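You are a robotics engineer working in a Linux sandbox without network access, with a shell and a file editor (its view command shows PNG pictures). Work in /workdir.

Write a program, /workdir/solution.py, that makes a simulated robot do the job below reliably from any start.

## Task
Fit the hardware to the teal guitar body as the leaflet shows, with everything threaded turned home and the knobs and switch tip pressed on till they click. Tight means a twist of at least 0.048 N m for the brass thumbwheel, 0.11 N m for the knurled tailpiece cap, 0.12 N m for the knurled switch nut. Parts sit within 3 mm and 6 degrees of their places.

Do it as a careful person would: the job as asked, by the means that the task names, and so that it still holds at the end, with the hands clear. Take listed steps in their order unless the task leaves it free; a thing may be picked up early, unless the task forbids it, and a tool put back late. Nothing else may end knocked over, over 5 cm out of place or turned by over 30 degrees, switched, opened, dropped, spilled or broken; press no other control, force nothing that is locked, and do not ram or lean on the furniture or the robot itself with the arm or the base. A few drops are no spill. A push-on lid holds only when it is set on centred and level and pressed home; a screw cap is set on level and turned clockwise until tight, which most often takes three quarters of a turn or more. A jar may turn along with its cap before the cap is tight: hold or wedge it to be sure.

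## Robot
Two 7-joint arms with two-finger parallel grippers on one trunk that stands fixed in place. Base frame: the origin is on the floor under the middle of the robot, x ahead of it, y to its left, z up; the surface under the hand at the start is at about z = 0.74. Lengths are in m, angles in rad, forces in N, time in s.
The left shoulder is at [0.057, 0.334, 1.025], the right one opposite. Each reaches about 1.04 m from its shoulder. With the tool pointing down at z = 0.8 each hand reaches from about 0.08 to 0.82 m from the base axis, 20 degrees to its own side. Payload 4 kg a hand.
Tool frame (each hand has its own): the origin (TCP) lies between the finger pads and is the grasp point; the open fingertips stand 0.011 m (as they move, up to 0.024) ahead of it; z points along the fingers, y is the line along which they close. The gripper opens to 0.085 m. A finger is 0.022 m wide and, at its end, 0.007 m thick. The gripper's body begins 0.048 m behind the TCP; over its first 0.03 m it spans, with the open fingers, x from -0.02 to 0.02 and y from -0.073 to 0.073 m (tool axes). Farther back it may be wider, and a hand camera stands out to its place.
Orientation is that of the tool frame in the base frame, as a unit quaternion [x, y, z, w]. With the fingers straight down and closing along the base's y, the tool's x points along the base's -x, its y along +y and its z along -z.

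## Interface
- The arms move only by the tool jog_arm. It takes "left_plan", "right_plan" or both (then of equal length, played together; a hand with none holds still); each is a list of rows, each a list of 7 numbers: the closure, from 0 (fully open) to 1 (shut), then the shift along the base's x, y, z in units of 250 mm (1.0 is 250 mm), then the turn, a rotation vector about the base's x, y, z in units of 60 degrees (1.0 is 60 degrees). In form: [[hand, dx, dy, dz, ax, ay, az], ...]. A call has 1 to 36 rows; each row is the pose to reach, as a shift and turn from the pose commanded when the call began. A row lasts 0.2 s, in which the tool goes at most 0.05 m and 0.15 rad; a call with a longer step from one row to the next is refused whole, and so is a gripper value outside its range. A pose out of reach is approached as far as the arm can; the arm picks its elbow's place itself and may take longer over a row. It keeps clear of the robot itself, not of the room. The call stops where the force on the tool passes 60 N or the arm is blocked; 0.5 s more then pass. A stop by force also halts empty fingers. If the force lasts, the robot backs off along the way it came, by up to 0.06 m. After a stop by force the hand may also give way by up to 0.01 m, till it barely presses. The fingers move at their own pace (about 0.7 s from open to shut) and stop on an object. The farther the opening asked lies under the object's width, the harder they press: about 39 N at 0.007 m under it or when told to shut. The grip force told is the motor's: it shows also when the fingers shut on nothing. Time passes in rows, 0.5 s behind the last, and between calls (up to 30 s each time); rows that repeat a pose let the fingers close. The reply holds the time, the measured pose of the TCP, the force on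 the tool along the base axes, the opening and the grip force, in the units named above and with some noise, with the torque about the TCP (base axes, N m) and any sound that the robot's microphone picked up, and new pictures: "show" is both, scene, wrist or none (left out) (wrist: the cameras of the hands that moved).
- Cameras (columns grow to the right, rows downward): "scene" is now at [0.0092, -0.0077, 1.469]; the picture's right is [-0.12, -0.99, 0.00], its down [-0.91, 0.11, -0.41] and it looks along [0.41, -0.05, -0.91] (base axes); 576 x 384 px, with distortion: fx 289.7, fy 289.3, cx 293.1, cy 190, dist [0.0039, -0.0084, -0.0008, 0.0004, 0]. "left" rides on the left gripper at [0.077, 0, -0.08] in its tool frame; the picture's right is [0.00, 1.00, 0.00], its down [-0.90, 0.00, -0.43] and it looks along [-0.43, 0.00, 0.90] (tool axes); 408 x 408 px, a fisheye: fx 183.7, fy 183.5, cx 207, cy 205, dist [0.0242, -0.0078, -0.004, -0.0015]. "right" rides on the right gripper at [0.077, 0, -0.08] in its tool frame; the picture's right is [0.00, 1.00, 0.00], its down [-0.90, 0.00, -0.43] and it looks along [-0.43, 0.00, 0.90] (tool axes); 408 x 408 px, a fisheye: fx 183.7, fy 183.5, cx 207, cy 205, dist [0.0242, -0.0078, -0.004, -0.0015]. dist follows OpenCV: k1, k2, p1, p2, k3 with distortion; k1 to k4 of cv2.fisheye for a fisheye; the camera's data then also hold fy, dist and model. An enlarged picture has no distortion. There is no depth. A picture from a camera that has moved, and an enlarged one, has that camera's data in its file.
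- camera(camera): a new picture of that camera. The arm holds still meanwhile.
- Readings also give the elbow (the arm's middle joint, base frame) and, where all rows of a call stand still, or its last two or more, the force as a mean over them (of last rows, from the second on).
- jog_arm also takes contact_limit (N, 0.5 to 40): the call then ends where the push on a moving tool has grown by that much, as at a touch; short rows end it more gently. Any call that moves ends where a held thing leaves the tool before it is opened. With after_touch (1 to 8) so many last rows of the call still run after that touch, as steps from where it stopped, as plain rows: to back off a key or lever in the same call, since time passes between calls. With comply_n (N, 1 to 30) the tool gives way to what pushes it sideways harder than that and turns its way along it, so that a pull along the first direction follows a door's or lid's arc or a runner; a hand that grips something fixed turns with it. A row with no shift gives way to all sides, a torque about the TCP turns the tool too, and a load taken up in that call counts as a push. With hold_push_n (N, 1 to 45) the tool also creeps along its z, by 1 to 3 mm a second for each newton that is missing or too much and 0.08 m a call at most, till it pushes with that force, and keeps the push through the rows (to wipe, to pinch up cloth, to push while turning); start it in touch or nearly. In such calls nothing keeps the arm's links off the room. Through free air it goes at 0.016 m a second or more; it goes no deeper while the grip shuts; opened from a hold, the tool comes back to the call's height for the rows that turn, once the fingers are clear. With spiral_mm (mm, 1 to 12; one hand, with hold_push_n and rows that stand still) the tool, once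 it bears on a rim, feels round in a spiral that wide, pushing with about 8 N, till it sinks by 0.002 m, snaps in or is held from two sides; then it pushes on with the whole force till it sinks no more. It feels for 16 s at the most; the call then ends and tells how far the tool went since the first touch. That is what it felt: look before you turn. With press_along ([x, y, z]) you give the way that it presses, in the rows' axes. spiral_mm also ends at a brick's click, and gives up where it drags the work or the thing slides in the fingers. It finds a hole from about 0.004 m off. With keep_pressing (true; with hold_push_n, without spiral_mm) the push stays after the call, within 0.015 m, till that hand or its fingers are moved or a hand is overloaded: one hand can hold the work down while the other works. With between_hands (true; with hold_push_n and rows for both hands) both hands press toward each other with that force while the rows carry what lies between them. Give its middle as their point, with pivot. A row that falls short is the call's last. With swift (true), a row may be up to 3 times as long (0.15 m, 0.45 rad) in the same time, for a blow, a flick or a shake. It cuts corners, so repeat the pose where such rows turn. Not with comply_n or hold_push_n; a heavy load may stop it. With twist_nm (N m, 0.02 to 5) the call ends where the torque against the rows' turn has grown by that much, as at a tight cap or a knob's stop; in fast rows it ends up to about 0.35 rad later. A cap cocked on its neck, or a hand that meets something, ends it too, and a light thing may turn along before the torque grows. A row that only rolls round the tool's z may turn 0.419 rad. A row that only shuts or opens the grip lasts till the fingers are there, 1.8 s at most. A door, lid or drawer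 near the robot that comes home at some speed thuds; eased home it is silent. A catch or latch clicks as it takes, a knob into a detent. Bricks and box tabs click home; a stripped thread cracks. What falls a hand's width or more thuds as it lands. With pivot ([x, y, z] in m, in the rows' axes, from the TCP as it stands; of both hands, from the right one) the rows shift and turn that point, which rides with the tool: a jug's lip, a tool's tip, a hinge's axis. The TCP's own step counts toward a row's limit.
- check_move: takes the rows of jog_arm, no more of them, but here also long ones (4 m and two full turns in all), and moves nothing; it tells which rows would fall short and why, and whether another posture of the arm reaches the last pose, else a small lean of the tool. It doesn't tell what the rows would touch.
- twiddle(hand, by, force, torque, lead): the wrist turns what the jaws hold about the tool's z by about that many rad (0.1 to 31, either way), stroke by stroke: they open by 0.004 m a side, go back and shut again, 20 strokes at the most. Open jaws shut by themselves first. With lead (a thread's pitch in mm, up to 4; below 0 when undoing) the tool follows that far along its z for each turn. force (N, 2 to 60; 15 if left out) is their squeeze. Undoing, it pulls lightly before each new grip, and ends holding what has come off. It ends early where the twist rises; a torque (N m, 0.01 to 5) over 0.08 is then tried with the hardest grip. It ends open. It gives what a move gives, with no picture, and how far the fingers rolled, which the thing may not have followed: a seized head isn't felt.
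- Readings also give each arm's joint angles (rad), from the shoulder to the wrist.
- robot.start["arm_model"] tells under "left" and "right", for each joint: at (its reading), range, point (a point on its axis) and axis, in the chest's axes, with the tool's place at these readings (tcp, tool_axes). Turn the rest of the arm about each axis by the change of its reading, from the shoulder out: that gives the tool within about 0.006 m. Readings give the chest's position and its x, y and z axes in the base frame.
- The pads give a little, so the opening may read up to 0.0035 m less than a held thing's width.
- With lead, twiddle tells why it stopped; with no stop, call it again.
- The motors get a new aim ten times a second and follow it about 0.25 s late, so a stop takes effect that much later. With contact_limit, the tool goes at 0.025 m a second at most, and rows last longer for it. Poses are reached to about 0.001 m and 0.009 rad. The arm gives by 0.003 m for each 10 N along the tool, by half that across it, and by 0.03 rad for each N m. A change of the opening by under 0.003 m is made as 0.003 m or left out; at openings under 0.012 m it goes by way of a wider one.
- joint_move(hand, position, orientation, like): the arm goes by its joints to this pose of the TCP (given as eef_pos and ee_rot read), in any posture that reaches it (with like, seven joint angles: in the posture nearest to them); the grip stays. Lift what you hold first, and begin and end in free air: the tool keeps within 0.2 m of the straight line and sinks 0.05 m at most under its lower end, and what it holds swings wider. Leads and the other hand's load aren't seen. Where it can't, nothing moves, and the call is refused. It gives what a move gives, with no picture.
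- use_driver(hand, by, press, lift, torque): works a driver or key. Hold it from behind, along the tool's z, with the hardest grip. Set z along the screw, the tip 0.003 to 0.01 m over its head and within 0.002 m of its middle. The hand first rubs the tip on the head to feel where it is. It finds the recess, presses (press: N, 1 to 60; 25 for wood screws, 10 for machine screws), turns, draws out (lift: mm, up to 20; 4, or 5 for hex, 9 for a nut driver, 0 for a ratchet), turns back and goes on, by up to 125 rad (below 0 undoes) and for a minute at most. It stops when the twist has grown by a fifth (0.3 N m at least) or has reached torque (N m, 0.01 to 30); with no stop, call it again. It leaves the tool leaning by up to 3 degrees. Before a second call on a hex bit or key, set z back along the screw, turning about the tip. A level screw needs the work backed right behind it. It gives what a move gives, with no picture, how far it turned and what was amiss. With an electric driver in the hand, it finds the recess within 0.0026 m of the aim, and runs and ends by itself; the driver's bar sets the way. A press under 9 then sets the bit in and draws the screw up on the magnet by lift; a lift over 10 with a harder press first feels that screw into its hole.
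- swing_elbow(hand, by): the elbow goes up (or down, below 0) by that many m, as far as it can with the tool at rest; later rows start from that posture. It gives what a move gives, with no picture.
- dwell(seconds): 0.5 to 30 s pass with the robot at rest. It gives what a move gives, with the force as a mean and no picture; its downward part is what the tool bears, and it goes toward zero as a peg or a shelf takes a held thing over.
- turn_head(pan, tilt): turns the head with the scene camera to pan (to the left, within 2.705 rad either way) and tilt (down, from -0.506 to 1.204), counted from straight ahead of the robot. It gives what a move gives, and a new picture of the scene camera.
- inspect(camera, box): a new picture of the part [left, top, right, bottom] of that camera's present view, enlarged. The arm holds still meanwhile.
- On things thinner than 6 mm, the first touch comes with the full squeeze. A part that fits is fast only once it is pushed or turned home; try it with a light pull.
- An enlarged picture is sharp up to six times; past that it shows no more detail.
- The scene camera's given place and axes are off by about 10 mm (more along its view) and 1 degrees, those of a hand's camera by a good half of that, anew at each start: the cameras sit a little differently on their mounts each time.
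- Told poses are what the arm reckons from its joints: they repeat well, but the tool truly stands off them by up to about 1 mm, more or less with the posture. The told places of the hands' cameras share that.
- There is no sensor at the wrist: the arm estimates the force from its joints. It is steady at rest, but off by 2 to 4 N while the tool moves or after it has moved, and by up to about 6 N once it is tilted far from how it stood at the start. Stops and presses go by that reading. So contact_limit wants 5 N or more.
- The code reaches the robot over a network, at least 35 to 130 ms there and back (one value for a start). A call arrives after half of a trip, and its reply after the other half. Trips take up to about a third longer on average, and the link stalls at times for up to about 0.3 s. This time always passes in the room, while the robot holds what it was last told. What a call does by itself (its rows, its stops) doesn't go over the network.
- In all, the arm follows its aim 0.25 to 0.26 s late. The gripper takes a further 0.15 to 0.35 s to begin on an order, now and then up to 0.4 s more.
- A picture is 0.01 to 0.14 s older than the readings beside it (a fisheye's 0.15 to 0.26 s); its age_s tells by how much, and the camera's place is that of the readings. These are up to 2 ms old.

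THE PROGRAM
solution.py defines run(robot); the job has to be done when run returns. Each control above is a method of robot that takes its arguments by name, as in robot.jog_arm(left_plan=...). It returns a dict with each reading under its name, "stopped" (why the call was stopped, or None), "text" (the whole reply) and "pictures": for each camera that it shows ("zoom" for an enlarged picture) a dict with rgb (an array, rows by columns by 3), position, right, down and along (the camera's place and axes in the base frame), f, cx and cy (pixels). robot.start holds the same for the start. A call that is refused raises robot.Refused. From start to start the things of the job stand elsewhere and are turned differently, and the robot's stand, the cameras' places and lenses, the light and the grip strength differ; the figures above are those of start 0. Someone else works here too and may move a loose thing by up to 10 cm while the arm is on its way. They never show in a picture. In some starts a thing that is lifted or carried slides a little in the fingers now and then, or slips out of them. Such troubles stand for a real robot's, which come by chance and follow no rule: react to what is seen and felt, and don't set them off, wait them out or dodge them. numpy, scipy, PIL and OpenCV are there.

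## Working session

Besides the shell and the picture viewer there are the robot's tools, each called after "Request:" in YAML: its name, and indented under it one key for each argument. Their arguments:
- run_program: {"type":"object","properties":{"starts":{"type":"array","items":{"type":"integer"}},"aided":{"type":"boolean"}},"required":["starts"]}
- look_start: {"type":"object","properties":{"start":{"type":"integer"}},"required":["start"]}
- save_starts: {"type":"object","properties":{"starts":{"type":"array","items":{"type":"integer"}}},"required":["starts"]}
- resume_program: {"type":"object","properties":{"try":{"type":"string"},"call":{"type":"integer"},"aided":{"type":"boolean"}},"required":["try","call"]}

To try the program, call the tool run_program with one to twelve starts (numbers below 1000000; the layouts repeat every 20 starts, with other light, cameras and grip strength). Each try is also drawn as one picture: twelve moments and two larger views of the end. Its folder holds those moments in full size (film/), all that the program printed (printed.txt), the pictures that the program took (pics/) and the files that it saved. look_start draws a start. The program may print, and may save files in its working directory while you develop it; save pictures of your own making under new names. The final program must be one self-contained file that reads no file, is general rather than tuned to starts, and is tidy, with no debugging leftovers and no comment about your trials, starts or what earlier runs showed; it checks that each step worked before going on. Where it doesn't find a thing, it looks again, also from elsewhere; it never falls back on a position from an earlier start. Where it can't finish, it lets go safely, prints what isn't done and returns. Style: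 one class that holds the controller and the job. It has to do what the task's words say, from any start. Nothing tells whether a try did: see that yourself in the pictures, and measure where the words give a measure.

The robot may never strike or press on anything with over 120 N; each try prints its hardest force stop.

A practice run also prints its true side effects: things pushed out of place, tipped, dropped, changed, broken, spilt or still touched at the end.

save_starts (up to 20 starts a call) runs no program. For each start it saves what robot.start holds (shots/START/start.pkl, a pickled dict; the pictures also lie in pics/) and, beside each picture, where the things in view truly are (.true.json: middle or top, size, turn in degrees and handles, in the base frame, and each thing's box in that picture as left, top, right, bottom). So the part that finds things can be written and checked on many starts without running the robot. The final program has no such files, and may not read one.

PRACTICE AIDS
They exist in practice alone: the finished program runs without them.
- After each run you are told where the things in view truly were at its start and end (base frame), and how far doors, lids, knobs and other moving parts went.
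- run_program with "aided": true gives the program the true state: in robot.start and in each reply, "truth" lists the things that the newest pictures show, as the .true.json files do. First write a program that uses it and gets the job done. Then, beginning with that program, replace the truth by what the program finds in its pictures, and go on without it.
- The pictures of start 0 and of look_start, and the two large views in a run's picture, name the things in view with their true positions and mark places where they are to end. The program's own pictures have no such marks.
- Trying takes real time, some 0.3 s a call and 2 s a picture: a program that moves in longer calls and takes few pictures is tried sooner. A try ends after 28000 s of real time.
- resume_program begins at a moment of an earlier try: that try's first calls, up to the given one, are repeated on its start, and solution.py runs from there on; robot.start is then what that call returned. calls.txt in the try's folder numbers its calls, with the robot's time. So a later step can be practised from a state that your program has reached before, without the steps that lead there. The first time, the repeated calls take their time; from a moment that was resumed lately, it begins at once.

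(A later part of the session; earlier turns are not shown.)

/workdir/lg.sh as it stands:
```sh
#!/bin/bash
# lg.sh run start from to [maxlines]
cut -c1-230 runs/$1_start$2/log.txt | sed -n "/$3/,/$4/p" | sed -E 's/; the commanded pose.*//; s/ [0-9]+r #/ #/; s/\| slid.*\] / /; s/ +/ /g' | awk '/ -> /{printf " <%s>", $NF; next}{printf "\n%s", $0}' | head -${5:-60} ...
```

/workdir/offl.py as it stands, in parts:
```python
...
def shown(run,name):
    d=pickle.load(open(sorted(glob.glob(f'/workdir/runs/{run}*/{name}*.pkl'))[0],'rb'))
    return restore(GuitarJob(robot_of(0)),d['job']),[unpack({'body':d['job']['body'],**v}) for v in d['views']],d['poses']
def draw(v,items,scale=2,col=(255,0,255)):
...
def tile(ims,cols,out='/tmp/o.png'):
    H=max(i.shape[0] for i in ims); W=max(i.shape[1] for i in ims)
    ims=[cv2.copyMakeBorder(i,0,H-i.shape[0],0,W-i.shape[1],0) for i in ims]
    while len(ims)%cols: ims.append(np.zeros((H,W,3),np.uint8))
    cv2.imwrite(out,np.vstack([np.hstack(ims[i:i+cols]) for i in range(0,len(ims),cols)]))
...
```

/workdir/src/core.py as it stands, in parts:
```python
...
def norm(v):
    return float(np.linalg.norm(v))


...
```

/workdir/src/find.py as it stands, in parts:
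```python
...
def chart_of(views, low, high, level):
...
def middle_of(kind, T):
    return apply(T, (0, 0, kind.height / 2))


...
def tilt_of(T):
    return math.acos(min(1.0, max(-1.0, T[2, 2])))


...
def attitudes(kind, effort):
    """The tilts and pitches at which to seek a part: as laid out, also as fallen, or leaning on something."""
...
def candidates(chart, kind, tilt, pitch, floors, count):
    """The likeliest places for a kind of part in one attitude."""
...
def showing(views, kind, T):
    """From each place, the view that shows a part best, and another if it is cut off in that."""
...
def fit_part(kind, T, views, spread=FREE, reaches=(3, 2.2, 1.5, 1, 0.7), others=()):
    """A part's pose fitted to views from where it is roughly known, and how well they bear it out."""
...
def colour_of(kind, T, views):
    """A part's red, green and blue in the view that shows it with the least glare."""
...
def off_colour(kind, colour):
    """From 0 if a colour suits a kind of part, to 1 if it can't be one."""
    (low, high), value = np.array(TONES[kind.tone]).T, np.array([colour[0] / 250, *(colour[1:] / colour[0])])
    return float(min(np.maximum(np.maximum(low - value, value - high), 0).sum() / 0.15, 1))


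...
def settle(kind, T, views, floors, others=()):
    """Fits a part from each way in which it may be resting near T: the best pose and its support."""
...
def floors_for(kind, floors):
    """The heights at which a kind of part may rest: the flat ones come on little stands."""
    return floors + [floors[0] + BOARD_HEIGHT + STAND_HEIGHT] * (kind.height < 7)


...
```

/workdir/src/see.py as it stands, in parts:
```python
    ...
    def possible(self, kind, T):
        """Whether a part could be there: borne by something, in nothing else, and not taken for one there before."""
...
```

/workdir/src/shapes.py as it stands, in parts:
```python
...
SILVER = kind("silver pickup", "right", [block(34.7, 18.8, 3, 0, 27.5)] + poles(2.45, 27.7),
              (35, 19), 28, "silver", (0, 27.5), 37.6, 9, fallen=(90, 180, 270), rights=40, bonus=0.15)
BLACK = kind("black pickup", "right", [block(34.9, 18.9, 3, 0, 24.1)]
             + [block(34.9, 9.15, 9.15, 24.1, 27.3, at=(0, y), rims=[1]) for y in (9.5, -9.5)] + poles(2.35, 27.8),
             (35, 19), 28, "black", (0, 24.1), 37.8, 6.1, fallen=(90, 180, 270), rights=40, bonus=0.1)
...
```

```bash
cd /workdir; ./lg.sh 033 28 "===== black pickup" "RESULT 3" 75 | cut -c1-200
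```

```text
[254s #188] ===== black pickup 2
[260s #194] target [-0.08 0.15 -0.02] 0.03 fit 0.92 <018_target>
[270s #200] examined black pickup [ 547.82 -509.07 753.37] [ 0.42 0.52 -0.05] tilt 0.00 fit 0.80 colour 0.19 <019_examine>
[279s #203] hover [0.01 0.08 0.16] fit 0.89 yaw, tip 1.24 [-0. -0. 0.] cost 0.39 (47.8, 37.8) True depth 9.80 <020_hover>
[283s #205] gripped 38.10 38.70 short 0.31 [ 0.18 -0.32 -0.82 -0.06 0.21 -0.03]
[284s #206] INJECT black pickup row 11 of 26 at [ -7.56 -240.2 25.12]
[288s #208] SETBACK injected drop  <021_search> <022_search> <023_search> <024_search>
[433s #310] found black pickup [ 534.66 -227.26 758.63] tilt 90.00 fit 0.71 effort 1 <025_search>
[455s #316] examined black pickup [ 535. -227.38 758.16] [ 0.33 -0.12 -0.46] tilt 90.00 fit 0.73 colour 0.00 <026_examine>
[467s #319] hover [0.18 0.17 0.47] fit 0.80 yaw, tip 0.66 [ 0. -0. -0.] cost 14.13 (37.7, 27.7) False depth 7.90 <027_hover>
[470s #321] gripped 28.40 38.80 short 0.43 [-0.04 0.54 -0.52 -0.06 -0.15 0.25]
[471s #322] setting down black pickup lean 54.43 tilt 35.57 fall 0.00 yaw, tip -2.62 [0.95 0. 0. ] [ 525.45 -393.83 790.87] cost 1.50
[482s #326] elbow lifted 146.93 [1.127, 1.22, 1.084, 2.135, -0.255, 0.126, -2.906] [ 0.21 -0.47 0.04]
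[484s #327] touched down -0.41 [1.133, 1.264, 1.079, 2.131, -0.415, 0.117, -2.786] 28.40 [-1.8, 0.6, 2.4]
[498s #331] unwound [1.215, 1.264, 1.143, 2.143, -0.545, 0.192, -2.663] [0.026, 0.236, -0.199, 1.62, 0.045, 1.288, 0.265]
[506s #337] target [-0.12 0.05 0.37] 0.01 fit 0.91 <028_target>
[514s #343] examined black pickup [ 536.05 -410.46 761.5 ] [-4.51 8.87 0.32] tilt 0.00 fit 0.86 colour 0.00 <029_examine>
[523s #346] hover [0.01 0.18 0.25] fit 0.89 yaw, tip 0.51 [-0. 0. 0.] cost 0.11 (47.8, 37.8) True depth 9.80 <030_hover>
[527s #348] gripped 38.10 38.40 short 0.33 [ 0.17 -0.02 -0.34 -0.06 0.16 -0.16]
[534s #352] in hand [-0.37 -0.06 0.27] [ 0.06 -0.17 0.2 ] 0.83 0.83 w 38.10 <031_held>
[534s #352] target [ 0.49 -0.03 0.85] -0.04 fit 0.89 <032_target>
[538s #353] over entry [ 0.16 1.17 -16.71 -0.28 0.02 0.11] yaw -0.02
[541s #354] lowered 0 foot -14.99 wanted -14 [0.54 0.05] [0.1, -0.2, 2.8] 38.10
[547s #359] checked [ 0.56 -0.16 -0.62] 0.28 fit 0.83 colour 0.00 <033_check>
[547s #359] RESULT 2 black pickup drop True attempts 3 secs 292.80
[547s #359] ===== silver pickup 3
[553s #365] target [-0.15 -0.16 -1.77] 0.00 fit 0.98 <034_target>
[561s #371] examined silver pickup [ 590.49 -307.16 760.85] [-0.43 0.67 -0.68] tilt 0.00 fit 0.75 colour 0.00 <035_examine>
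[569s #374] hover [ 0.12 -0.36 0.14] fit 0.85 yaw, tip 1.57 [-0. 0. 0.] cost 0.37 (47.6, 37.6) True depth 9.20 <036_hover>
[573s #376] gripped 38.10 38.30 short -0.45 [-0.29 -0.61 0.67 -0.15 -0.01 -0.08]
[574s #377] INJECT silver pickup row 3 of 14 at [ 15.58 -219.36 32.85]
[577s #379] SETBACK injected drop  <037_search>
[632s #409] found silver pickup [ 682.21 -296.4 753.79] tilt 180.00 fit 0.60 effort 1 <038_search>
[654s #415] examined silver pickup [ 691.86 -300.7 754.09] [ 9.65 -4.3 0.3 ] tilt 171.43 fit 0.61 colour 0.00 <039_examine>
[654s #415] SETBACK the silver pickup isn't where it was expected  <040_search>
[713s #444] found silver pickup [ 681.85 -295.86 753.57] tilt 180.00 fit 0.61 effort 1 <041_search>
[736s #450] examined silver pickup [ 690.16 -300.19 750.07] [ 8.31 -4.33 -3.49] tilt 180.00 fit 0.62 colour 0.00 <042_examine>
[753s #454] hover [1.26 0.23 0.03] fit 0.19 yaw, tip -2.50 [ 0. 0.42 -0. ] cost 33.34 (79.6, 69.6) False depth 11.30 <043_hover>
[753s #454] SETBACK the silver pickup has moved 
[763s #462] examined silver pickup [ 688.65 -300.74 747.85] [-1.51 -0.55 -2.22] tilt 173.86 fit 0.71 colour 0.00 <044_examine>
[776s #466] hover [ 0.5 0.29 -0.35] fit 0.37 yaw, tip 0.64 [-0.01 0.1 0. ] cost 32.74 (79.6, 69.6) False depth 8.24 <045_hover>
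[780s #468] gripped 0.00 28.70 short 0.66 [-0.06 0.09 -0.72 0.04 -0.21 -0.09]
[780s #468] SETBACK the silver pickup was missed 
[794s #480] found silver pickup [ 689.59 -300.36 762.43] tilt 180.00 fit 0.52 effort 1 <046_search>
[813s #486] examined silver pickup [ 689.42 -300.59 752.79] [-0.17 -0.22 -9.64] tilt 174.67 fit 0.74 colour 0.00 <047_examine>
[822s #489] hover [0.31 0.59 0.07] fit 0.27 yaw, tip 0.65 [-0.09 0.22 0. ] cost 33.94 (79.6, 69.6) False depth 8.24 <048_hover>
[826s #491] gripped 0.00 29.70 short 0.26 [ 0.05 0.28 -0.04 -0.03 0.02 0.11]
[826s #491] SETBACK the silver pickup was missed 
[840s #503] found silver pickup [ 683.56 -302.36 763.41] tilt 93.09 fit 0.68 effort 1 <049_search>
[853s #509] examined silver pickup [ 679.42 -309.9 764.53] [-4.13 -7.53 1.11] tilt 98.45 fit 0.53 colour 0.00 <050_examine>
[853s #509] SETBACK the silver pickup isn't where it was expected 
[872s #520] found silver pickup [ 683.5 -302.35 763.04] tilt 93.04 fit 0.67 effort 1 <051_search>
[886s #526] examined silver pickup [ 682.48 -300.74 758.79] [-1.02 1.61 -4.26] tilt 93.16 fit 0.69 colour 0.00 <052_examine>
[897s #529] hover [ 2.01 -0.07 -0.1 ] fit 0.36 yaw, tip -0.91 [ 0.06 -0.01 -0. ] cost 14.46 (37.7, 27.7) False depth 7.80 <053_hover>
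[897s #529] SETBACK the silver pickup has moved 
[913s #539] examined silver pickup [ 683.36 -303.05 763.4 ] [ 0.88 -2.31 4.61] tilt 100.27 fit 0.55 colour 0.00 <054_examine>
[913s #539] SETBACK the silver pickup isn't where it was expected 
[931s #550] found silver pickup [ 684.85 -303.55 756.34] tilt 93.17 fit 0.67 effort 1 <055_search>
[946s #556] examined silver pickup [ 685.78 -298.53 739.84] [ 0.93 5.02 -16.51] tilt 173.03 fit 0.75 colour 0.00 <056_examine>
[963s #562] examined pickup ring [ 687.48 -296.75 751.27] [-1.14 4.26 0.1 ] tilt 0.00 fit 0.88 colour 0.00 <057_examine>
[972s #565] hover [-0.47 0.11 0.44] fit 0.95 yaw, tip 2.23 [ 0. -0. 0.] cost 12.01 (56.6, 46.6) True depth 4.00 <058_hover>
[975s #567] gripped 46.70 39.50 short 0.06 [ 0.2 0.43 -0.47 -0.12 -0.01 -0.12]
[976s #568] setting down pickup ring lean 0.01 tilt 0.00 fall 0.00 yaw, tip 0.26 [0. 0. 0.] [ 545.08 -363.79 775.42] cost 0.16
[982s #570] touched down 0.01 [-0.002, 0.757, 0.112, 1.712, -0.122, 0.677, 0.436] 46.70 [0.6, -0.7, 2.7]
[985s #572] SETBACK there was no room for the fingers at the silver pickup 
[998s #580] examined silver pickup [ 693.15 -298.93 796.51] [ 7.38 -0.4 56.68] tilt 0.00 fit 0.13 colour 0.00 <059_examine>
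[998s #580] SETBACK the silver pickup isn't where it was expected 
[1018s #591] found silver pickup [ 705.65 -308.55 762.42] tilt 86.47 fit 0.66 effort 1 <060_search>
[1032s #597] examined silver pickup [ 705.49 -309.09 759.3 ] [-0.15 -0.54 -3.12] tilt 85.34 fit 0.65 colour 0.00 <061_examine>
[1042s #600] hover [-1.14 -2.03 -0. ] fit 0.34 yaw, tip 1.57 [-0.08 -0.09 -0. ] cost 14.49 (37.7, 27.7) False depth 7.80 <062_hover>
[1042s #600] SETBACK the silver pickup has moved 
[1059s #610] examined silver pickup [ 706.63 -310.24 760.54] [ 1.13 -1.15 1.24] tilt 92.41 fit 0.55 colour 0.00 <063_examine>
[1059s #610] SETBACK the silver pickup isn't where it was expected 
[1076s #621] found silver pickup [ 705.7 -289.18 761.39] tilt 86.58 fit 0.59 effort 1 <064_search>
```

```bash
cd /workdir; python3 - <<'EOF'
import cv2,numpy as np,glob
def im(r,n,k=None):
    a=cv2.imread(glob.glob(f'runs/{r}/{n}*.jpg')[0]); t=[a[:,i*408:(i+1)*408] for i in range(a.shape[1]//408)]
    return t if k is None else [t[i] for i in k]
T=im('033_start28','037')+im('033_start28','039')+im('033_start23','075')+im('033_start23','079')
print(len(T))
while len(T)%4: T.append(T[0]*0)
cv2.imwrite('/tmp/o.png',cv2.resize(np.vstack([np.hstack(T[i:i+4]) for i in range(0,len(T),4)]),None,fx=0.8,fy=0.8))
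EOF
```

```text
9
```

View /tmp/o.png

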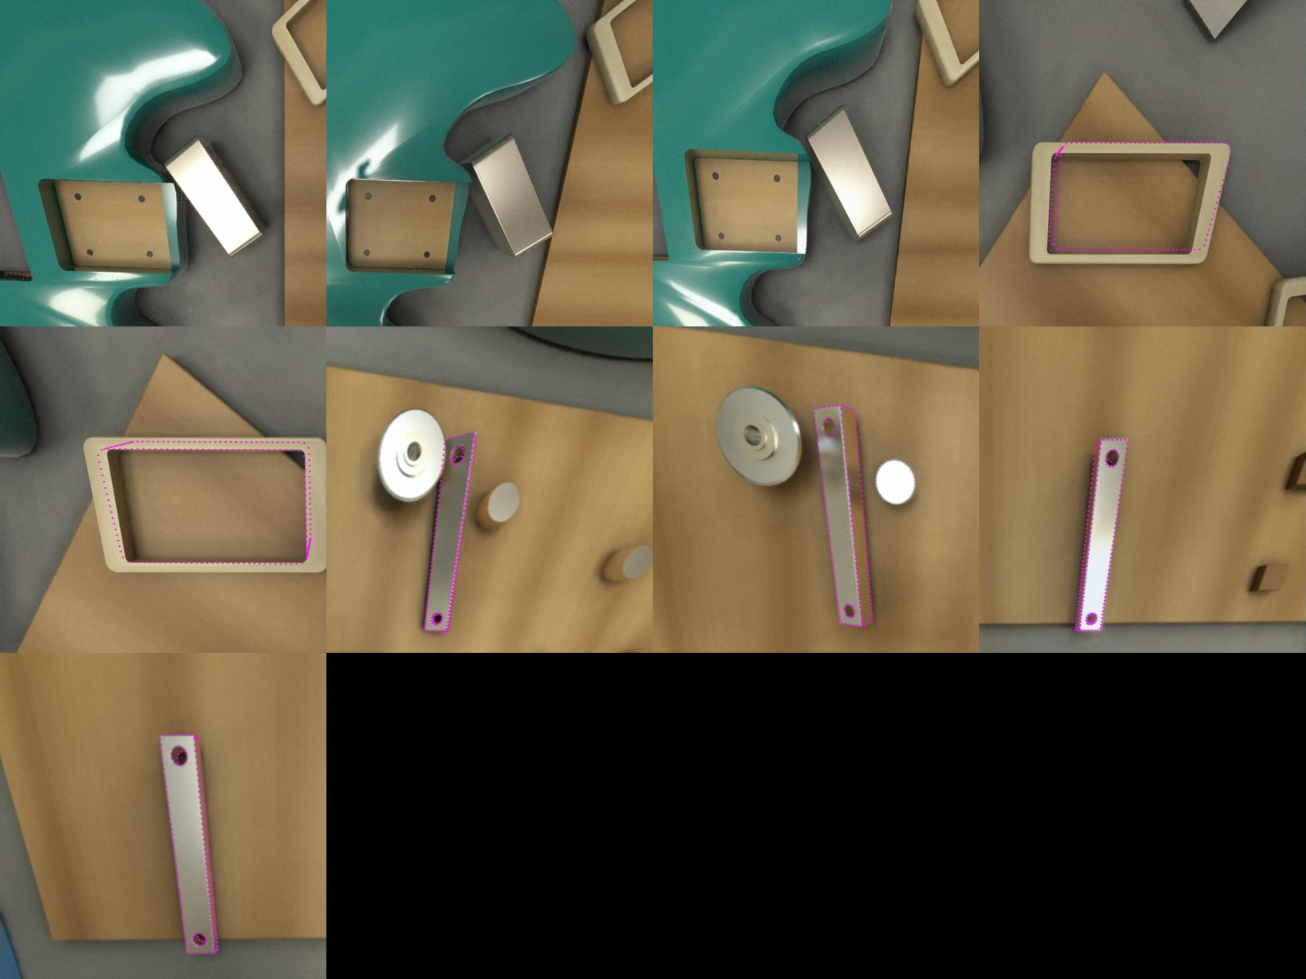

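```bash
cd /workdir; cat > /tmp/t2.py <<'EOF'
exec(open('/workdir/offl.py').read())
def dbg(run,name,kind,truth,r=85):
    j,views,poses=shown(run,name)
    p=[p for p in j.parts if p.kind is kind and p.pose is None][0]
    spot=middle_of(kind,p.last_pose)[:2]; print('spot',spot,'table',j.table)
    chart=chart_of(views,spot-r-15,spot+r+15,j.table+14)
    floors=j.floors(spot)
    for tilt,pitch in attitudes(kind,1):
        for T in candidates(chart,kind,tilt,pitch,floors_for(kind,floors)+[floors[0]+4],5):
            near=showing(views,kind,T)
            if not near: continue
            c=colour_of(kind,T,near); P,f=fit_part(kind,T,near)
            if norm(middle_of(kind,P)[:2]-truth)<15:
                P2,f2=settle(kind,P,near,floors)
                print(tilt,middle_of(kind,T),'col',c,off_colour(kind,c),'fit',round(f,2),middle_of(kind,P),'| settled',round(f2,2),middle_of(kind,P2),round(np.degrees(tilt_of(P2))),j.possible(kind,P2),off_colour(kind,colour_of(kind,P2,near)))
                last=P2
    return j,views,last
j,v,P=dbg('033_start28','037',SILVER,(596,-204))
ims=[draw(x,[(SILVER.solids,P)],1) for x in v]
j,v,P=dbg('033_start28','021',BLACK,(535,-227))
ims+=[draw(x,[(BLACK.solids,P)],1) for x in v]
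tile(ims,3)
EOF
python3 /tmp/t2.py
```

```text
spot [ 583.09 -192.05] table 739.1822717067663
270 [ 590.   -215.    757.98] col [160.5  150.7  132.24] 0.0 fit 0.45 [ 589.48 -215.13  756.5 ] | settled 0.48 [ 589.81 -215.27  757.32] 90 True 0.0
spot [ 563.97 -212.16] table 739.1822717067663
90 [ 537.   -231.    758.08] col [34.58 32.87 31.17] 0.0 fit 0.5 [ 537.61 -231.11  757.69] | settled 0.5 [ 537.65 -231.15  757.51] 89 True 0.0
270 [ 535.   -228.    758.08] col [35.46 33.6  31.79] 0.0 fit 0.61 [ 535.16 -227.61  758.7 ] | settled 0.61 [ 535.01 -227.52  758.45] 90 True 0.0
```

View /tmp/o.png

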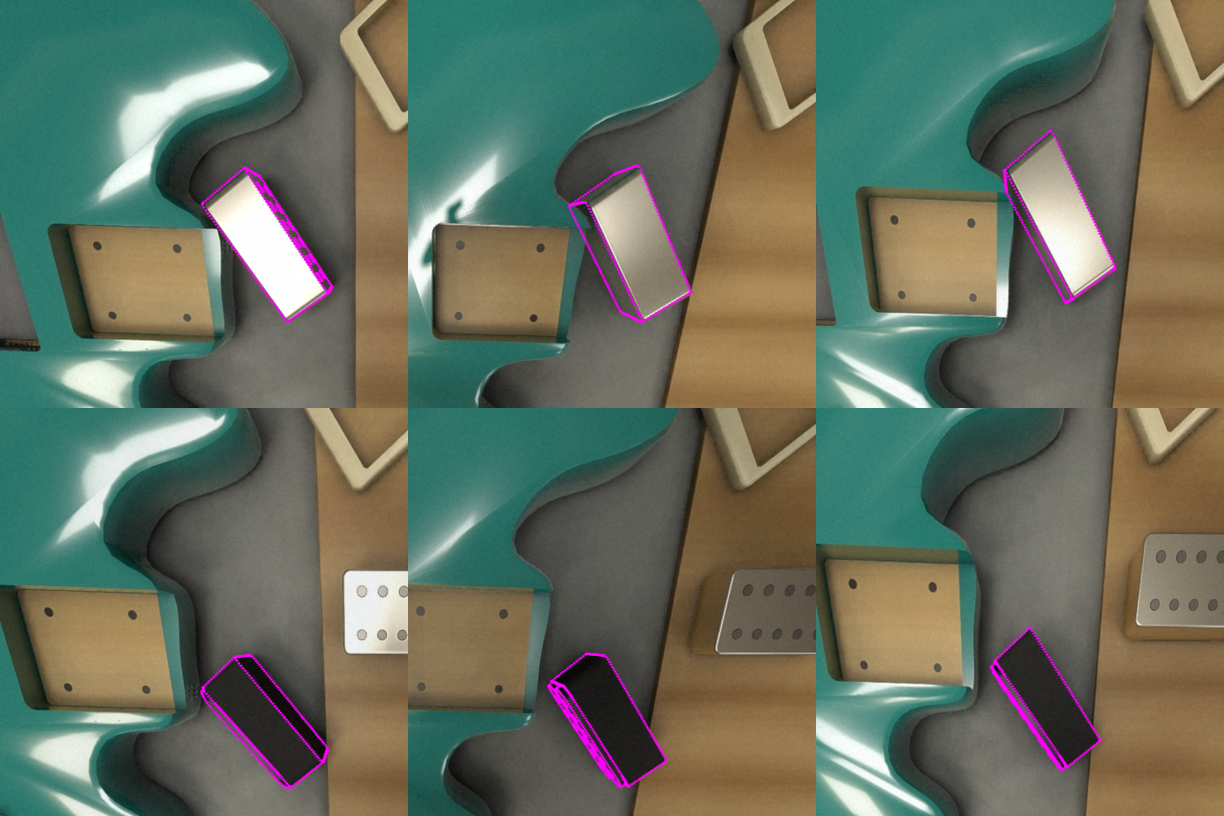

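```bash
cd /workdir; cat exp13.py | head -30 | cut -c1-200; f(){ ./lg.sh 033 $1 "===== .* $2\$" "RESULT $2 " 200 | grep -v -E "target|over entry|strokes|twiddle|elbow|unwound|touched down|in hand" | sed -E 's/ colour 0.00//; s/yaw, tip [^]]*\]//; s/short.*//' | cut -c1-150; }; f 26 12; f 26 13
```

```text
def run(robot):
    j=GuitarJob(robot)
    hand='left'
    print('start',j.state[hand+'_joint angles'])
    for k,spot in enumerate(((450,270,1040),(400,300,1060),(450,270,1040))):
        spot=np.array(spot,float)
        o=Rotation.from_matrix(upright(spot, easy_yaw(hand, spot))[:3,:3]).as_quat()
        try:
            j.act('joint_move',hand=hand,position=(spot/1000).tolist(),orientation=o.tolist(),like=[0,0.35,0,1.6,0,1.25,0])
            print(k,j.state['time'],j.state[hand+'_joint angles'],j.state['text'][-200:])
        except Setback as e: print(k,e)

[1098s #594] ===== jack plate 12
[1112s #606] examined jack plate [676.48 330.04 751.76] [ 0.12 -0.55 0.16] tilt 0.00 fit 0.75 <090_examine>
[1116s #609] hover [-0.2 -0.15 -0.48] fit 0.84  cost 1.51 (42, 32) True depth 8.40 <091_hover>
[1120s #611] gripped 31.90 37.00 
[1121s #612] INJECT jack plate row 9 of 17 at [ 41.26 214.88 28.37]
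[1125s #614] SETBACK injected drop  <092_search> <093_search> <094_search> <095_search> <096_search>
[1262s #727] body refound [425.64 42.23 782.62 0. 0. -0.01] 0.70 <097_body>
[1262s #727] SETBACK the jack plate wasn't found  <098_search> <099_search> <100_search> <101_search> <102_search>
[1395s #839] body refound [425.73 42.3 782.57 0. -0. -0.01] 0.71 <103_body>
[1395s #839] SETBACK the jack plate wasn't found  <104_search>
[1436s #868] found jack plate [565.14 234.55 751.81] tilt 71.00 fit 0.36 effort 1 <105_search>
[1455s #874] examined jack plate [563.32 231.49 752.05] [-1.82 -3.06 0.24] tilt 71.00 fit 0.66 <106_examine>
[1474s #877] nudged [5.1, 6.5, 3.1] 26
[1486s #889] body refound [417.34 29.51 782.39 0. -0. -0. ] 0.70 <107_body>
[1486s #889] SETBACK there was no room for the fingers at the jack plate 
[1503s #897] examined jack plate [563.33 231.71 751.2 ] [ 0.01 0.22 -0.85] tilt 71.00 fit 0.73 <108_examine>
[1513s #900] hover [-0.46 -0.1 0.13] fit 0.88  cost 31.08 (36.4, 32) False depth 18.28 <109_hover>
[1516s #902] gripped 31.90 36.90 
[1517s #903] setting down jack plate lean 65.85 tilt 0.00 fall 0.00  [583.54 355.47 776.82] cost 2.88
[1550s #922] examined jack plate [579.25 338.96 759.72] [0.05 0.65 0.73] tilt 0.00 fit 0.69 <111_examine>
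[1556s #925] hover [-0.09 0.1 -0.76] fit 0.87  cost 1.51 (42, 32) True depth 8.40 <112_hover>
[1560s #927] gripped 31.60 36.80 
[1571s #933] lowered 0 foot -17.82 wanted -16.68 [0.09 0.04] [-0.1, 0.8, 1.6] 31.60
[1576s #938] checked [-0.24 0.05 -1.15] 0.39 fit 0.93 <115_check>
[1576s #938] RESULT 12 jack plate drop True attempts 6 secs 477.80

[1576s #938] ===== switch washer 13
[1595s #951] examined switch washer [ 328.51 -246.88 755.7 ] [-0.37 -0.07 -0.47] tilt 0.00 fit 0.91 <117_examine>
[1599s #954] hover [ 0.04 -0.17 -0.45] fit 0.95  cost 3.73 (40, 30) True depth 7.51 <118_hover>
[1603s #956] gripped 29.10 36.80 
[1604s #957] INJECT switch washer row 9 of 13 at [-91.72 -82.51 46.22]
[1608s #959] SETBACK injected drop 
[1615s #965] checked [-0.19 -0.03 0.07] 0.07 fit 0.27 colour 1.00 <119_check>
[1620s #971] checked again [-0.06 -0.01 0.41 -0. 0. -0. ] 0.14 fit 0.28 0.81 <120_recheck>
[1620s #971] SETBACK the switch washer isn't in its place 
[1634s #982] found switch washer [326.74 -70.87 784.43] tilt 0.00 fit 0.91 effort 1 <121_search>
[1660s #994] examined switch washer [326.16 -70.33 784.29] [-0.58 0.54 -0.14] tilt 0.00 fit 0.91 <123_examine>
[1660s #994] ledge [289.38 -60.73 783.51] 3.07 2.40 -1
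[1672s #1000] examined switch washer [326.62 -71.04 783.91] [ 0.46 -0.71 -0.37] tilt 0.00 fit 0.92 <124_examine>
[1679s #1003] dragged [-25.27 9.43 0. ] [ 2.87 0.9 -0.05] [2.7, -3.4, 11.2] cost 0.09
[1687s #1010] examined switch washer [305.82 -64.93 784.07] [ 4.48 -3.32 0.16] tilt 0.00 fit 0.92 <125_examine>
[1687s #1010] ledge seen [289.99 -63.76 783.44] 3.07 fit 0.76 washer at [-15.88 0.04 -0.37] <126_ledge>
[1694s #1013] dragged [-13.84 0.99 0. ] [ 3.58 0.63 -0.06] [1.9, -0.5, 10.9] cost 0.10
[1701s #1020] examined switch washer [294.9 -64.96 784.43] [ 2.92 -1.01 0.35] tilt 0.00 fit 0.90 <127_examine>
[1701s #1020] ledge seen [289.23 -64.55 783.45] 3.06 fit 0.74 washer at [-5.68 -0.05 -0.02] <128_ledge>
[1708s #1023] dragged [-3.67 0.3 0. ] [ 3.39 0.26 -0.32] [1.9, -2.0, 12.5] cost 0.11
[1715s #1030] examined switch washer [292.19 -64.7 784.22] [ 0.96 -0.04 -0.21] tilt 0.00 fit 0.90 <129_examine>
[1715s #1030] ledge seen [289.46 -64.48 783.43] 3.05 fit 0.79 washer at [-2.74 -0.02 -0.21] <130_ledge>
[1718s #1033] hover [ 0.02 0.24 -0.22] fit 0.98  cost 0 (38, 28) True depth 5.79 <131_hover>
[1721s #1035] gripped 25.10 0.10 
[1721s #1035] SETBACK the switch washer was missed 
[1734s #1047] found switch washer [304.13 -64.45 784.45] tilt 0.00 fit 0.90 effort 1 <132_search>
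[1758s #1059] examined switch washer [304.22 -64.22 784.42] [ 0.09 0.23 -0.03] tilt 0.00 fit 0.89 <134_examine>
[1758s #1059] ledge [289.43 -61.2 783.5 ] 3.07 1.25 -1
[1768s #1065] examined switch washer [304.01 -64.54 784.45] [-0.21 -0.32 0.04] tilt 0.00 fit 0.89 <135_examine>
[1768s #1065] ledge seen [290.02 -63.51 783.43] 3.07 fit 0.71 washer at [-14.03 0.06 0.02] <136_ledge>
[1775s #1068] dragged [-12.01 0.83 0. ] [ 3.1 0.75 -0.28] [3.0, -1.4, 12.8] cost 0.10
[1782s #1075] examined switch washer [294.53 -64.74 784.11] [ 2.53 -1.03 -0.34] tilt 0.00 fit 0.92 <137_examine>
[1782s #1075] ledge seen [289.3 -64.39 783.4 ] 3.06 fit 0.80 washer at [-5.25 -0.08 -0.29] <138_ledge>
[1788s #1078] dragged [-3.24 0.27 -0. ] [3.08 0.46 0.19] [2.1, -1.5, 12.8] cost 0.11
[1796s #1085] examined switch washer [291.46 -64.48 784.15] [ 0.16 -0. 0.03] tilt 0.00 fit 0.91 <139_examine>
[1796s #1085] ledge seen [289.43 -64.31 783.29] 3.06 fit 0.77 washer at [-2.03 -0. -0.15] <140_ledge>
[1799s #1088] hover [ 0.23 0.16 -0.07] fit 0.98  cost 0 (38, 28) True depth 5.85 <141_hover>
[1802s #1090] gripped 24.80 0.00 
[1802s #1090] SETBACK the switch washer was missed 
[1814s #1102] found switch washer [302.67 -62.59 784.56] tilt 0.00 fit 0.92 effort 1 <142_search>
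[1839s #1114] examined switch washer [302.52 -62.32 784.58] [-0.15 0.27 0.02] tilt 0.00 fit 0.83 <144_examine>
[1839s #1114] ledge [289.35 -60.73 783.64] 3.07 1.16 -1
[1853s #1121] examined switch washer [302.67 -62.65 784.42] [ 0.15 -0.33 -0.16] tilt 0.00 fit 0.91 <145_examine>
[1853s #1121] ledge seen [290.08 -61.72 783.56] 3.07 fit 0.76 washer at [-12.63 -0.01 -0.14] <146_ledge>
[1859s #1124] dragged [-10.6 0.79 -0. ] [ 4.01 1.14 -0.16] [5.0, -1.9, 13.5] cost 0.10
[1867s #1131] examined switch washer [296.06 -63. 784.53] [ 3.99 -1.14 0.1 ] tilt 0.00 fit 0.91 <147_examine>
[1867s #1131] ledge seen [289.89 -62.54 783.53] 3.06 fit 0.84 washer at [-6.19 -0.01 -0.01] <148_ledge>
[1873s #1134] dragged [-4.18 0.32 -0. ] [ 3.6 0.13 -0.16] [3.2, -2.1, 13.0] cost 0.11
[1881s #1141] examined switch washer [293.74 -62.73 784.07] [ 1.86 -0.05 -0.46] tilt 0.00 fit 0.89 <149_examine>
[1881s #1141] ledge seen [289.79 -62.43 783.39] 3.06 fit 0.77 washer at [-3.96 0. -0.32] <150_ledge>
[1886s #1144] dragged [-1.96 0.15 -0. ] [ 1.75 -0.54 0.2 ] [-0.4, -1.8, 16.8] cost 0.11
[1894s #1151] examined switch washer [292.9 -62.98 783.88] [ 1.12 -0.4 -0.18] tilt 0.00 fit 0.87 <151_examine>
[1894s #1151] ledge seen [289.65 -62.73 783.32] 3.07 fit 0.78 washer at [-3.27 0.01 -0.44] <152_ledge>
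[1900s #1154] dragged [-1.26 0.1 0. ] [1.45 0.04 0.41] [-1.9, -1.5, 16.5] cost 0.11
[1908s #1161] examined switch washer [292.49 -62.96 784.42] [ 0.85 -0.08 0.53] tilt 0.00 fit 0.90 <153_examine>
[1908s #1161] ledge seen [289.71 -62.76 783.21] 3.06 fit 0.78 washer at [-2.79 -0.01 0.21] <154_ledge>
[1911s #1164] hover [ 0.12 0.17 -0.15] fit 0.98  cost 0 (38, 28) True depth 6.21 <155_hover>
[1914s #1166] gripped 24.80 0.50 
[1914s #1166] SETBACK the switch washer was missed 
[1927s #1178] found switch washer [296.17 -63.14 784.72] tilt 0.00 fit 0.90 effort 1 <156_search>
[1953s #1190] examined switch washer [295.51 -62.49 783.95] [-0.66 0.65 -0.77] tilt 0.00 fit 0.87 <158_examine>
[1953s #1190] ledge [289.43 -60.7 783.77] 3.07 0.98 -1
[1968s #1197] examined switch washer [296.33 -63.03 784.12] [ 0.82 -0.54 0.17] tilt 0.00 fit 0.91 <159_examine>
[1968s #1197] ledge seen [290.08 -62.57 783.66] 3.07 fit 0.80 washer at [-6.26 0. -0.54] <160_ledge>
[1974s #1200] dragged [-4.25 0.31 0. ] [ 3.91 0.36 -0.02] [3.6, -2.8, 15.7] cost 0.11
[1982s #1207] examined switch washer [293.75 -63.19 784.36] [ 1.68 -0.47 0.24] tilt 0.00 fit 0.91 <161_examine>
[1982s #1207] ledge seen [289.98 -62.91 783.55] 3.07 fit 0.82 washer at [-3.78 0. -0.19] <162_ledge>
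[1988s #1210] dragged [-1.78 0.13 0. ] [1.4 0.06 0.1 ] [-0.9, -2.5, 17.5] cost 0.11
[1996s #1217] examined switch washer [293.53 -63.21 783.76] [ 1.55 -0.15 -0.6 ] tilt 0.00 fit 0.92 <163_examine>
[1996s #1217] ledge seen [289.88 -62.94 783.43] 3.07 fit 0.79 washer at [-3.66 -0.01 -0.67] <164_ledge>
[2002s #1220] dragged [-1.66 0.13 -0. ] [1.61 0.27 0.29] [-0.4, -1.7, 16.6] cost 0.14
[2009s #1227] examined switch washer [293.11 -63.16 784.64] [ 1.24 -0.07 0.88] tilt 0.00 fit 0.89 <165_examine>
[2009s #1227] ledge seen [289.81 -62.91 783.32] 3.06 fit 0.80 washer at [-3.31 -0. 0.32] <166_ledge>
[2016s #1230] dragged [-1.31 0.1 -0. ] [ 1.31 0.47 -0.22] [-0.5, -3.1, 14.0] cost 0.11
[2023s #1237] examined switch washer [292.92 -63.03 783.88] [ 1.11 0.03 -0.75] tilt 0.00 fit 0.92 <167_examine>
[2023s #1237] ledge seen [289.75 -62.79 783.25] 3.06 fit 0.82 washer at [-3.17 -0.02 -0.37] <168_ledge>
[2026s #1240] hover [0.07 0.04 0.29] fit 0.98  cost 0 (38, 28) True depth 5.63 <169_hover>
[2028s #1241] SETBACK the switch washer has something in the fingers' way 
[2058s #1256] examined switch washer [292.95 -62.72 784.32] [-0.03 0.27 0.15] tilt 0.00 fit 0.89 <171_examine>
[2058s #1256] ledge [289.46 -60.73 783.68] 3.07 1.21 -1
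[2070s #1262] examined switch washer [293.02 -63.13 783.82] [ 0.07 -0.41 -0.5 ] tilt 0.00 fit 0.90 <172_examine>
[2070s #1262] ledge seen [289.54 -62.88 783.71] 3.06 fit 0.78 washer at [-3.49 -0.03 -0.9 ] <173_ledge>
[2076s #1265] dragged [-1.48 0.12 0. ] [ 1.8 -0.09 0.04] [-1.2, -4.1, 15.4] cost 0.11
[2084s #1272] examined switch washer [292.35 -63.1 784.25] [ 0.82 -0.09 0.44] tilt 0.00 fit 0.92 <174_examine>
[2084s #1272] ledge seen [289.69 -62.88 783.6 ] 3.06 fit 0.82 washer at [-2.67 -0.01 -0.35] <175_ledge>
[2087s #1275] hover [-0.12 0.17 -0.02] fit 0.98  cost 0 (38, 28) True depth 5.65 <176_hover>
[2090s #1277] gripped 26.40 8.90 
[2091s #1278] jog_arm ['stopped in row 2 (right hand): the held thing left the tool
[2091s #1278] SETBACK the switch washer slipped out of the fingers 
[2105s #1290] found switch washer [293.17 -63.38 783.93] tilt 0.00 fit 0.91 effort 1 <177_search>
[2128s #1302] examined switch washer [293.1 -63.1 784.36] [-0.07 0.28 0.43] tilt 0.00 fit 0.90 <179_examine>
[2128s #1302] ledge [289.53 -60.72 783.68] 3.07 1.31 -1
[2140s #1308] examined switch washer [293.15 -63.31 783.99] [ 0.05 -0.21 -0.38] tilt 0.00 fit 0.91 <180_examine>
[2140s #1308] ledge seen [289.58 -63.05 783.66] 3.06 fit 0.81 washer at [-3.58 -0.02 -0.67] <181_ledge>
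[2146s #1311] dragged [-1.57 0.13 0. ] [1.57 0.26 0.02] [-1.1, -1.9, 17.3] cost 0.11
[2154s #1318] examined switch washer [293.08 -63.51 784.38] [ 1.5 -0.33 0.39] tilt 0.00 fit 0.91 <182_examine>
[2154s #1318] ledge seen [289.61 -63.23 783.58] 3.06 fit 0.79 washer at [-3.48 -0.01 -0.2 ] <183_ledge>
[2160s #1321] dragged [-1.47 0.12 -0. ] [ 1.16 0.07 -0.43] [0.2, -2.9, 15.2] cost 0.11
[2167s #1328] examined switch washer [292.66 -63.2 784.12] [ 1.05 0.18 -0.26] tilt 0.00 fit 0.92 <184_examine>
[2167s #1328] ledge seen [289.57 -62.95 783.48] 3.06 fit 0.82 washer at [-3.1 0. -0.36] <185_ledge>
[2170s #1331] hover [ 0.39 -0.1 0.18] fit 0.97  cost 0 (38, 28) True depth 5.64 <186_hover>
[2175s #1333] jog_arm ['stopped in row 1 (right hand): the held thing left the tool
[2175s #1333] gripped 26.00 2.00 
[2184s #1339] lowered 0 foot 2.48 wanted 4.25 [-0.22 -0.46] [-0.5, 1.0, 0.9] 26.00
[2190s #1344] checked [-0.48 -0.33 -0.23] 0.21 fit 0.88 <189_check>
[2190s #1344] RESULT 13 switch washer drop True attempts 8 secs 613.90
```

```bash
cd /workdir; for f in runs/0{22,25,28,32,33}_start*/log.txt; do awk -v f=$f '/ledge seen/{l=$0} /\(38, 28\)/{w=1; sub(/.*ledge seen/,"",l); printf "%s %s => ", substr(f,6,11), l; next} w&&/gripped|SETBACK/{print $4,$5,$6,$7,$8,$9; w=0}' $f; done | sed -E 's/ +/ /g'; f(){ ./lg.sh 033 $1 "===== .* $2\$" "RESULT $2 " 200 | grep -E "SETBACK|INJECT|found|setting|gripped|nudged|RESULT|lowered|twiddled|ledge \[" | sed -E 's/ colour 0.00//; s/yaw, tip [^]]*\]//; s/short.*//' | cut -c1-130; }; f 31 13; f 27 7
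```

```text
022_start12 [451.86 -63.41 782.77] 3.10 fit 0.71 washer at [-3.31 0. -0.62] => SETBACK the fingers met something above
022_start12 [452.14 -63.2 782.63] 3.09 fit 0.67 washer at [-3.25 0.17 0.28] => gripped 26.40 4.40 short 0.25 [-0.55
022_start3/ [612.89 37.32 782.67] 0.07 fit 0.52 washer at [-2.94 -0.01 -0.18] => SETBACK the fingers met something above
022_start3/ [613.17 37.48 782.48] 0.07 fit 0.48 washer at [-3.09 -0.03 -0.05] => SETBACK the fingers met something above
022_start3/ [613.25 37.44 782.63] 0.08 fit 0.49 washer at [-3.25 -0.01 -0.17] => SETBACK the fingers met something above
022_start3/ [613.14 37.26 783. ] 0.07 fit 0.50 washer at [-3.06 -0.03 -0.87] => gripped 26.40 3.30 short 1.58 [-0.02
033_start21 [250.84 -40.68 739.43] 3.14 fit 0.99 washer at [-2.81 0. 0.37] => gripped 27.10 8.20 short -0.26 [-0.29
033_start26 [289.46 -64.48 783.43] 3.05 fit 0.79 washer at [-2.74 -0.02 -0.21] => gripped 25.10 0.10 short -0.25 [-0.25
033_start26 [289.43 -64.31 783.29] 3.06 fit 0.77 washer at [-2.03 -0. -0.15] => gripped 24.80 0.00 short 0.17 [
033_start26 [289.71 -62.76 783.21] 3.06 fit 0.78 washer at [-2.79 -0.01 0.21] => gripped 24.80 0.50 short -0.06 [-0.81
033_start26 [289.75 -62.79 783.25] 3.06 fit 0.82 washer at [-3.17 -0.02 -0.37] => SETBACK the switch washer has something
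033_start26 [289.69 -62.88 783.6 ] 3.06 fit 0.82 washer at [-2.67 -0.01 -0.35] => gripped 26.40 8.90 short -0.29 [
033_start26 [289.57 -62.95 783.48] 3.06 fit 0.82 washer at [-3.1 0. -0.36] => gripped 26.00 2.00 short -0.00 [
033_start31 [ 400.01 -125.17 738.86] -3.14 fit 0.99 washer at [-2.46 0. 0. ] => gripped 24.80 0.00 short 0.10 [-0.02
033_start31 [ 400.05 -136.81 739.33] -3.14 fit 0.99 washer at [-2.93 0. -0.28] => gripped 25.20 0.10 short 0.17 [
033_start31 [ 400.12 -135.96 738.77] -3.14 fit 0.99 washer at [-2.49 0. 0.75] => gripped 24.80 0.20 short 0.40 [
033_start31 [ 399.9 -153.58 739.03] -3.14 fit 1.00 washer at [-2.96 0. -0.03] => gripped 26.80 4.00 short -0.51 [-0.16
033_start31 [ 400.06 -169.05 739.1 ] -3.14 fit 1.00 washer at [-2.85 0. 0.41] => gripped 25.20 0.60 short -0.54 [
033_start31 [ 400.13 -168.65 738.87] -3.14 fit 0.93 washer at [-2.58 0. 1.25] => gripped 26.00 3.00 short 0.57 [-0.3
[1205s #654] gripped 29.20 26.70 
[1206s #655] INJECT switch washer row 6 of 13 at [ -94.05 -140.85 18.77]
[1209s #657] SETBACK injected drop 
[1222s #669] found switch washer [504.41 -83.79 739.96] tilt 0.00 fit 0.91 effort 1 <099_search>
[1248s #681] ledge [ 399.12 -156.27 738.61] -3.14 24.36 -1
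[1284s #697] SETBACK the switch washer isn't where it was expected  <104_search>
[1312s #726] found switch washer [ 439.33 -141.89 740.32] tilt 0.00 fit 0.88 effort 1 <105_search>
[1340s #738] ledge [ 399.12 -123.63 738.61] -3.14 3.99 -1
[1416s #789] gripped 24.80 0.00 
[1416s #789] SETBACK the switch washer was missed 
[1429s #801] found switch washer [ 411.71 -122.52 740.28] tilt 0.00 fit 0.95 effort 1 <117_search>
[1455s #813] ledge [ 399.12 -140.85 738.61] -3.14 3.65 -1
[1513s #854] gripped 25.20 0.10 
[1513s #854] SETBACK the switch washer was missed 
[1525s #866] found switch washer [ 408.7 -136.29 740.45] tilt 0.00 fit 0.95 effort 1 <128_search>
[1541s #878] ledge [ 399.12 -136.59 738.61] -3.14 10.46 -1
[1572s #899] gripped 24.80 0.20 
[1572s #899] SETBACK the switch washer was missed 
[1586s #911] found switch washer [ 414.13 -137.95 740.36] tilt 0.00 fit 0.95 effort 1 <136_search>
[1612s #923] ledge [ 399.12 -155.96 738.61] -3.14 3.72 -1
[1673s #964] gripped 26.80 4.00 
[1674s #965] SETBACK the switch washer slipped out of the fingers 
[1686s #977] found switch washer [ 410.59 -154.1 740.36] tilt 0.00 fit 0.95 effort 1 <147_search>
[1713s #989] ledge [ 399.12 -172.36 738.61] -3.14 4.11 -1
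[1771s #1030] gripped 25.20 0.60 
[1771s #1030] SETBACK the switch washer was missed 
[1784s #1042] found switch washer [ 405.55 -168.76 739.68] tilt 0.00 fit 0.97 effort 1 <158_search>
[1810s #1054] ledge [ 399.12 -168.79 738.61] -3.14 2.92 -1
[1840s #1075] gripped 26.00 3.00 
[1849s #1081] lowered 0 foot 4.20 wanted 5.70 [-0.39 0.07] [-1.2, -1.1, 1.2] 26.00
[1854s #1086] RESULT 13 switch washer drop True attempts 8 secs 673.00
[668s #442] gripped 18.00 32.00 
[669s #443] INJECT thumbwheel row 6 of 15 at [-36.02 215.96 17.07]
[673s #445] SETBACK injected drop 
[685s #457] found thumbwheel [530.22 215.55 741.91] tilt 0.00 fit 0.91 effort 1 <063_search>
[733s #472] nudged [0.0, 4.8, 0.5] 22
[746s #484] body refound [567.72 -27.19 782.9 0. -0. 0.01] 0.70 <066_body>
[746s #484] SETBACK there was no room for the fingers at the thumbwheel 
[778s #503] gripped 17.30 31.70 
[788s #509] lowered 0 foot 3.66 wanted 6.70 [0.35 0.55] [0.8, -0.1, 2.4] 17.30
[788s #509] SETBACK the thumbwheel slides over its thread and must be turned over 
[791s #511] setting down thumbwheel lean 0.00 tilt 179.39 fall 0.00  [579.44 310.03 774.41] cost 2.33
[796s #512] SETBACK the thumbwheel slipped out of the fingers 
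[810s #524] found thumbwheel [572.49 271.58 750.22] tilt 0.00 fit 0.87 effort 1 <072_search>
[835s #541] gripped 17.30 31.10 
[845s #547] lowered 0 foot 3.62 wanted 6.70 [0.2 0.2] [0.7, -0.5, 1.5] 17.30
[845s #547] SETBACK the thumbwheel slides over its thread and must be turned over 
[848s #549] setting down thumbwheel lean 0.00 tilt 179.50 fall 0.49  [579.3 310.09 773.14] cost 0.71
[888s #565] gripped 18.00 32.20 
[889s #566] setting down thumbwheel lean 60.16 tilt 96.02 fall 7.95  [585.66 333.4 769.85] cost 3.38
[920s #580] SETBACK the thumbwheel isn't where it was expected 
[933s #591] found thumbwheel [579.68 302.38 749.77] tilt 180.00 fit 0.85 effort 1 <081_search>
[963s #602] gripped 18.00 31.50 
[964s #603] setting down thumbwheel lean 60.16 tilt 95.86 fall 7.88  [585.62 333.26 769.85] cost 3.38
[1005s #622] gripped 18.00 31.80 
[1006s #623] setting down thumbwheel lean 36.10 tilt 41.82 fall 1.31  [674.31 279.27 774.72] cost 2.76
[1040s #646] gripped 17.50 31.70 
[1052s #652] lowered 0 foot 5.40 wanted 6.70 [ 0.01 -0.14] [1.3, -0.9, 1.0] 17.50
[1126s #663] twiddled [ 0.97 -1.18 0.33] 26.70
[1139s #664] twiddled [ 0.67 -1.18 0.23] 27.20
[1144s #669] RESULT 7 thumbwheel drop True attempts 9 secs 496.10
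```

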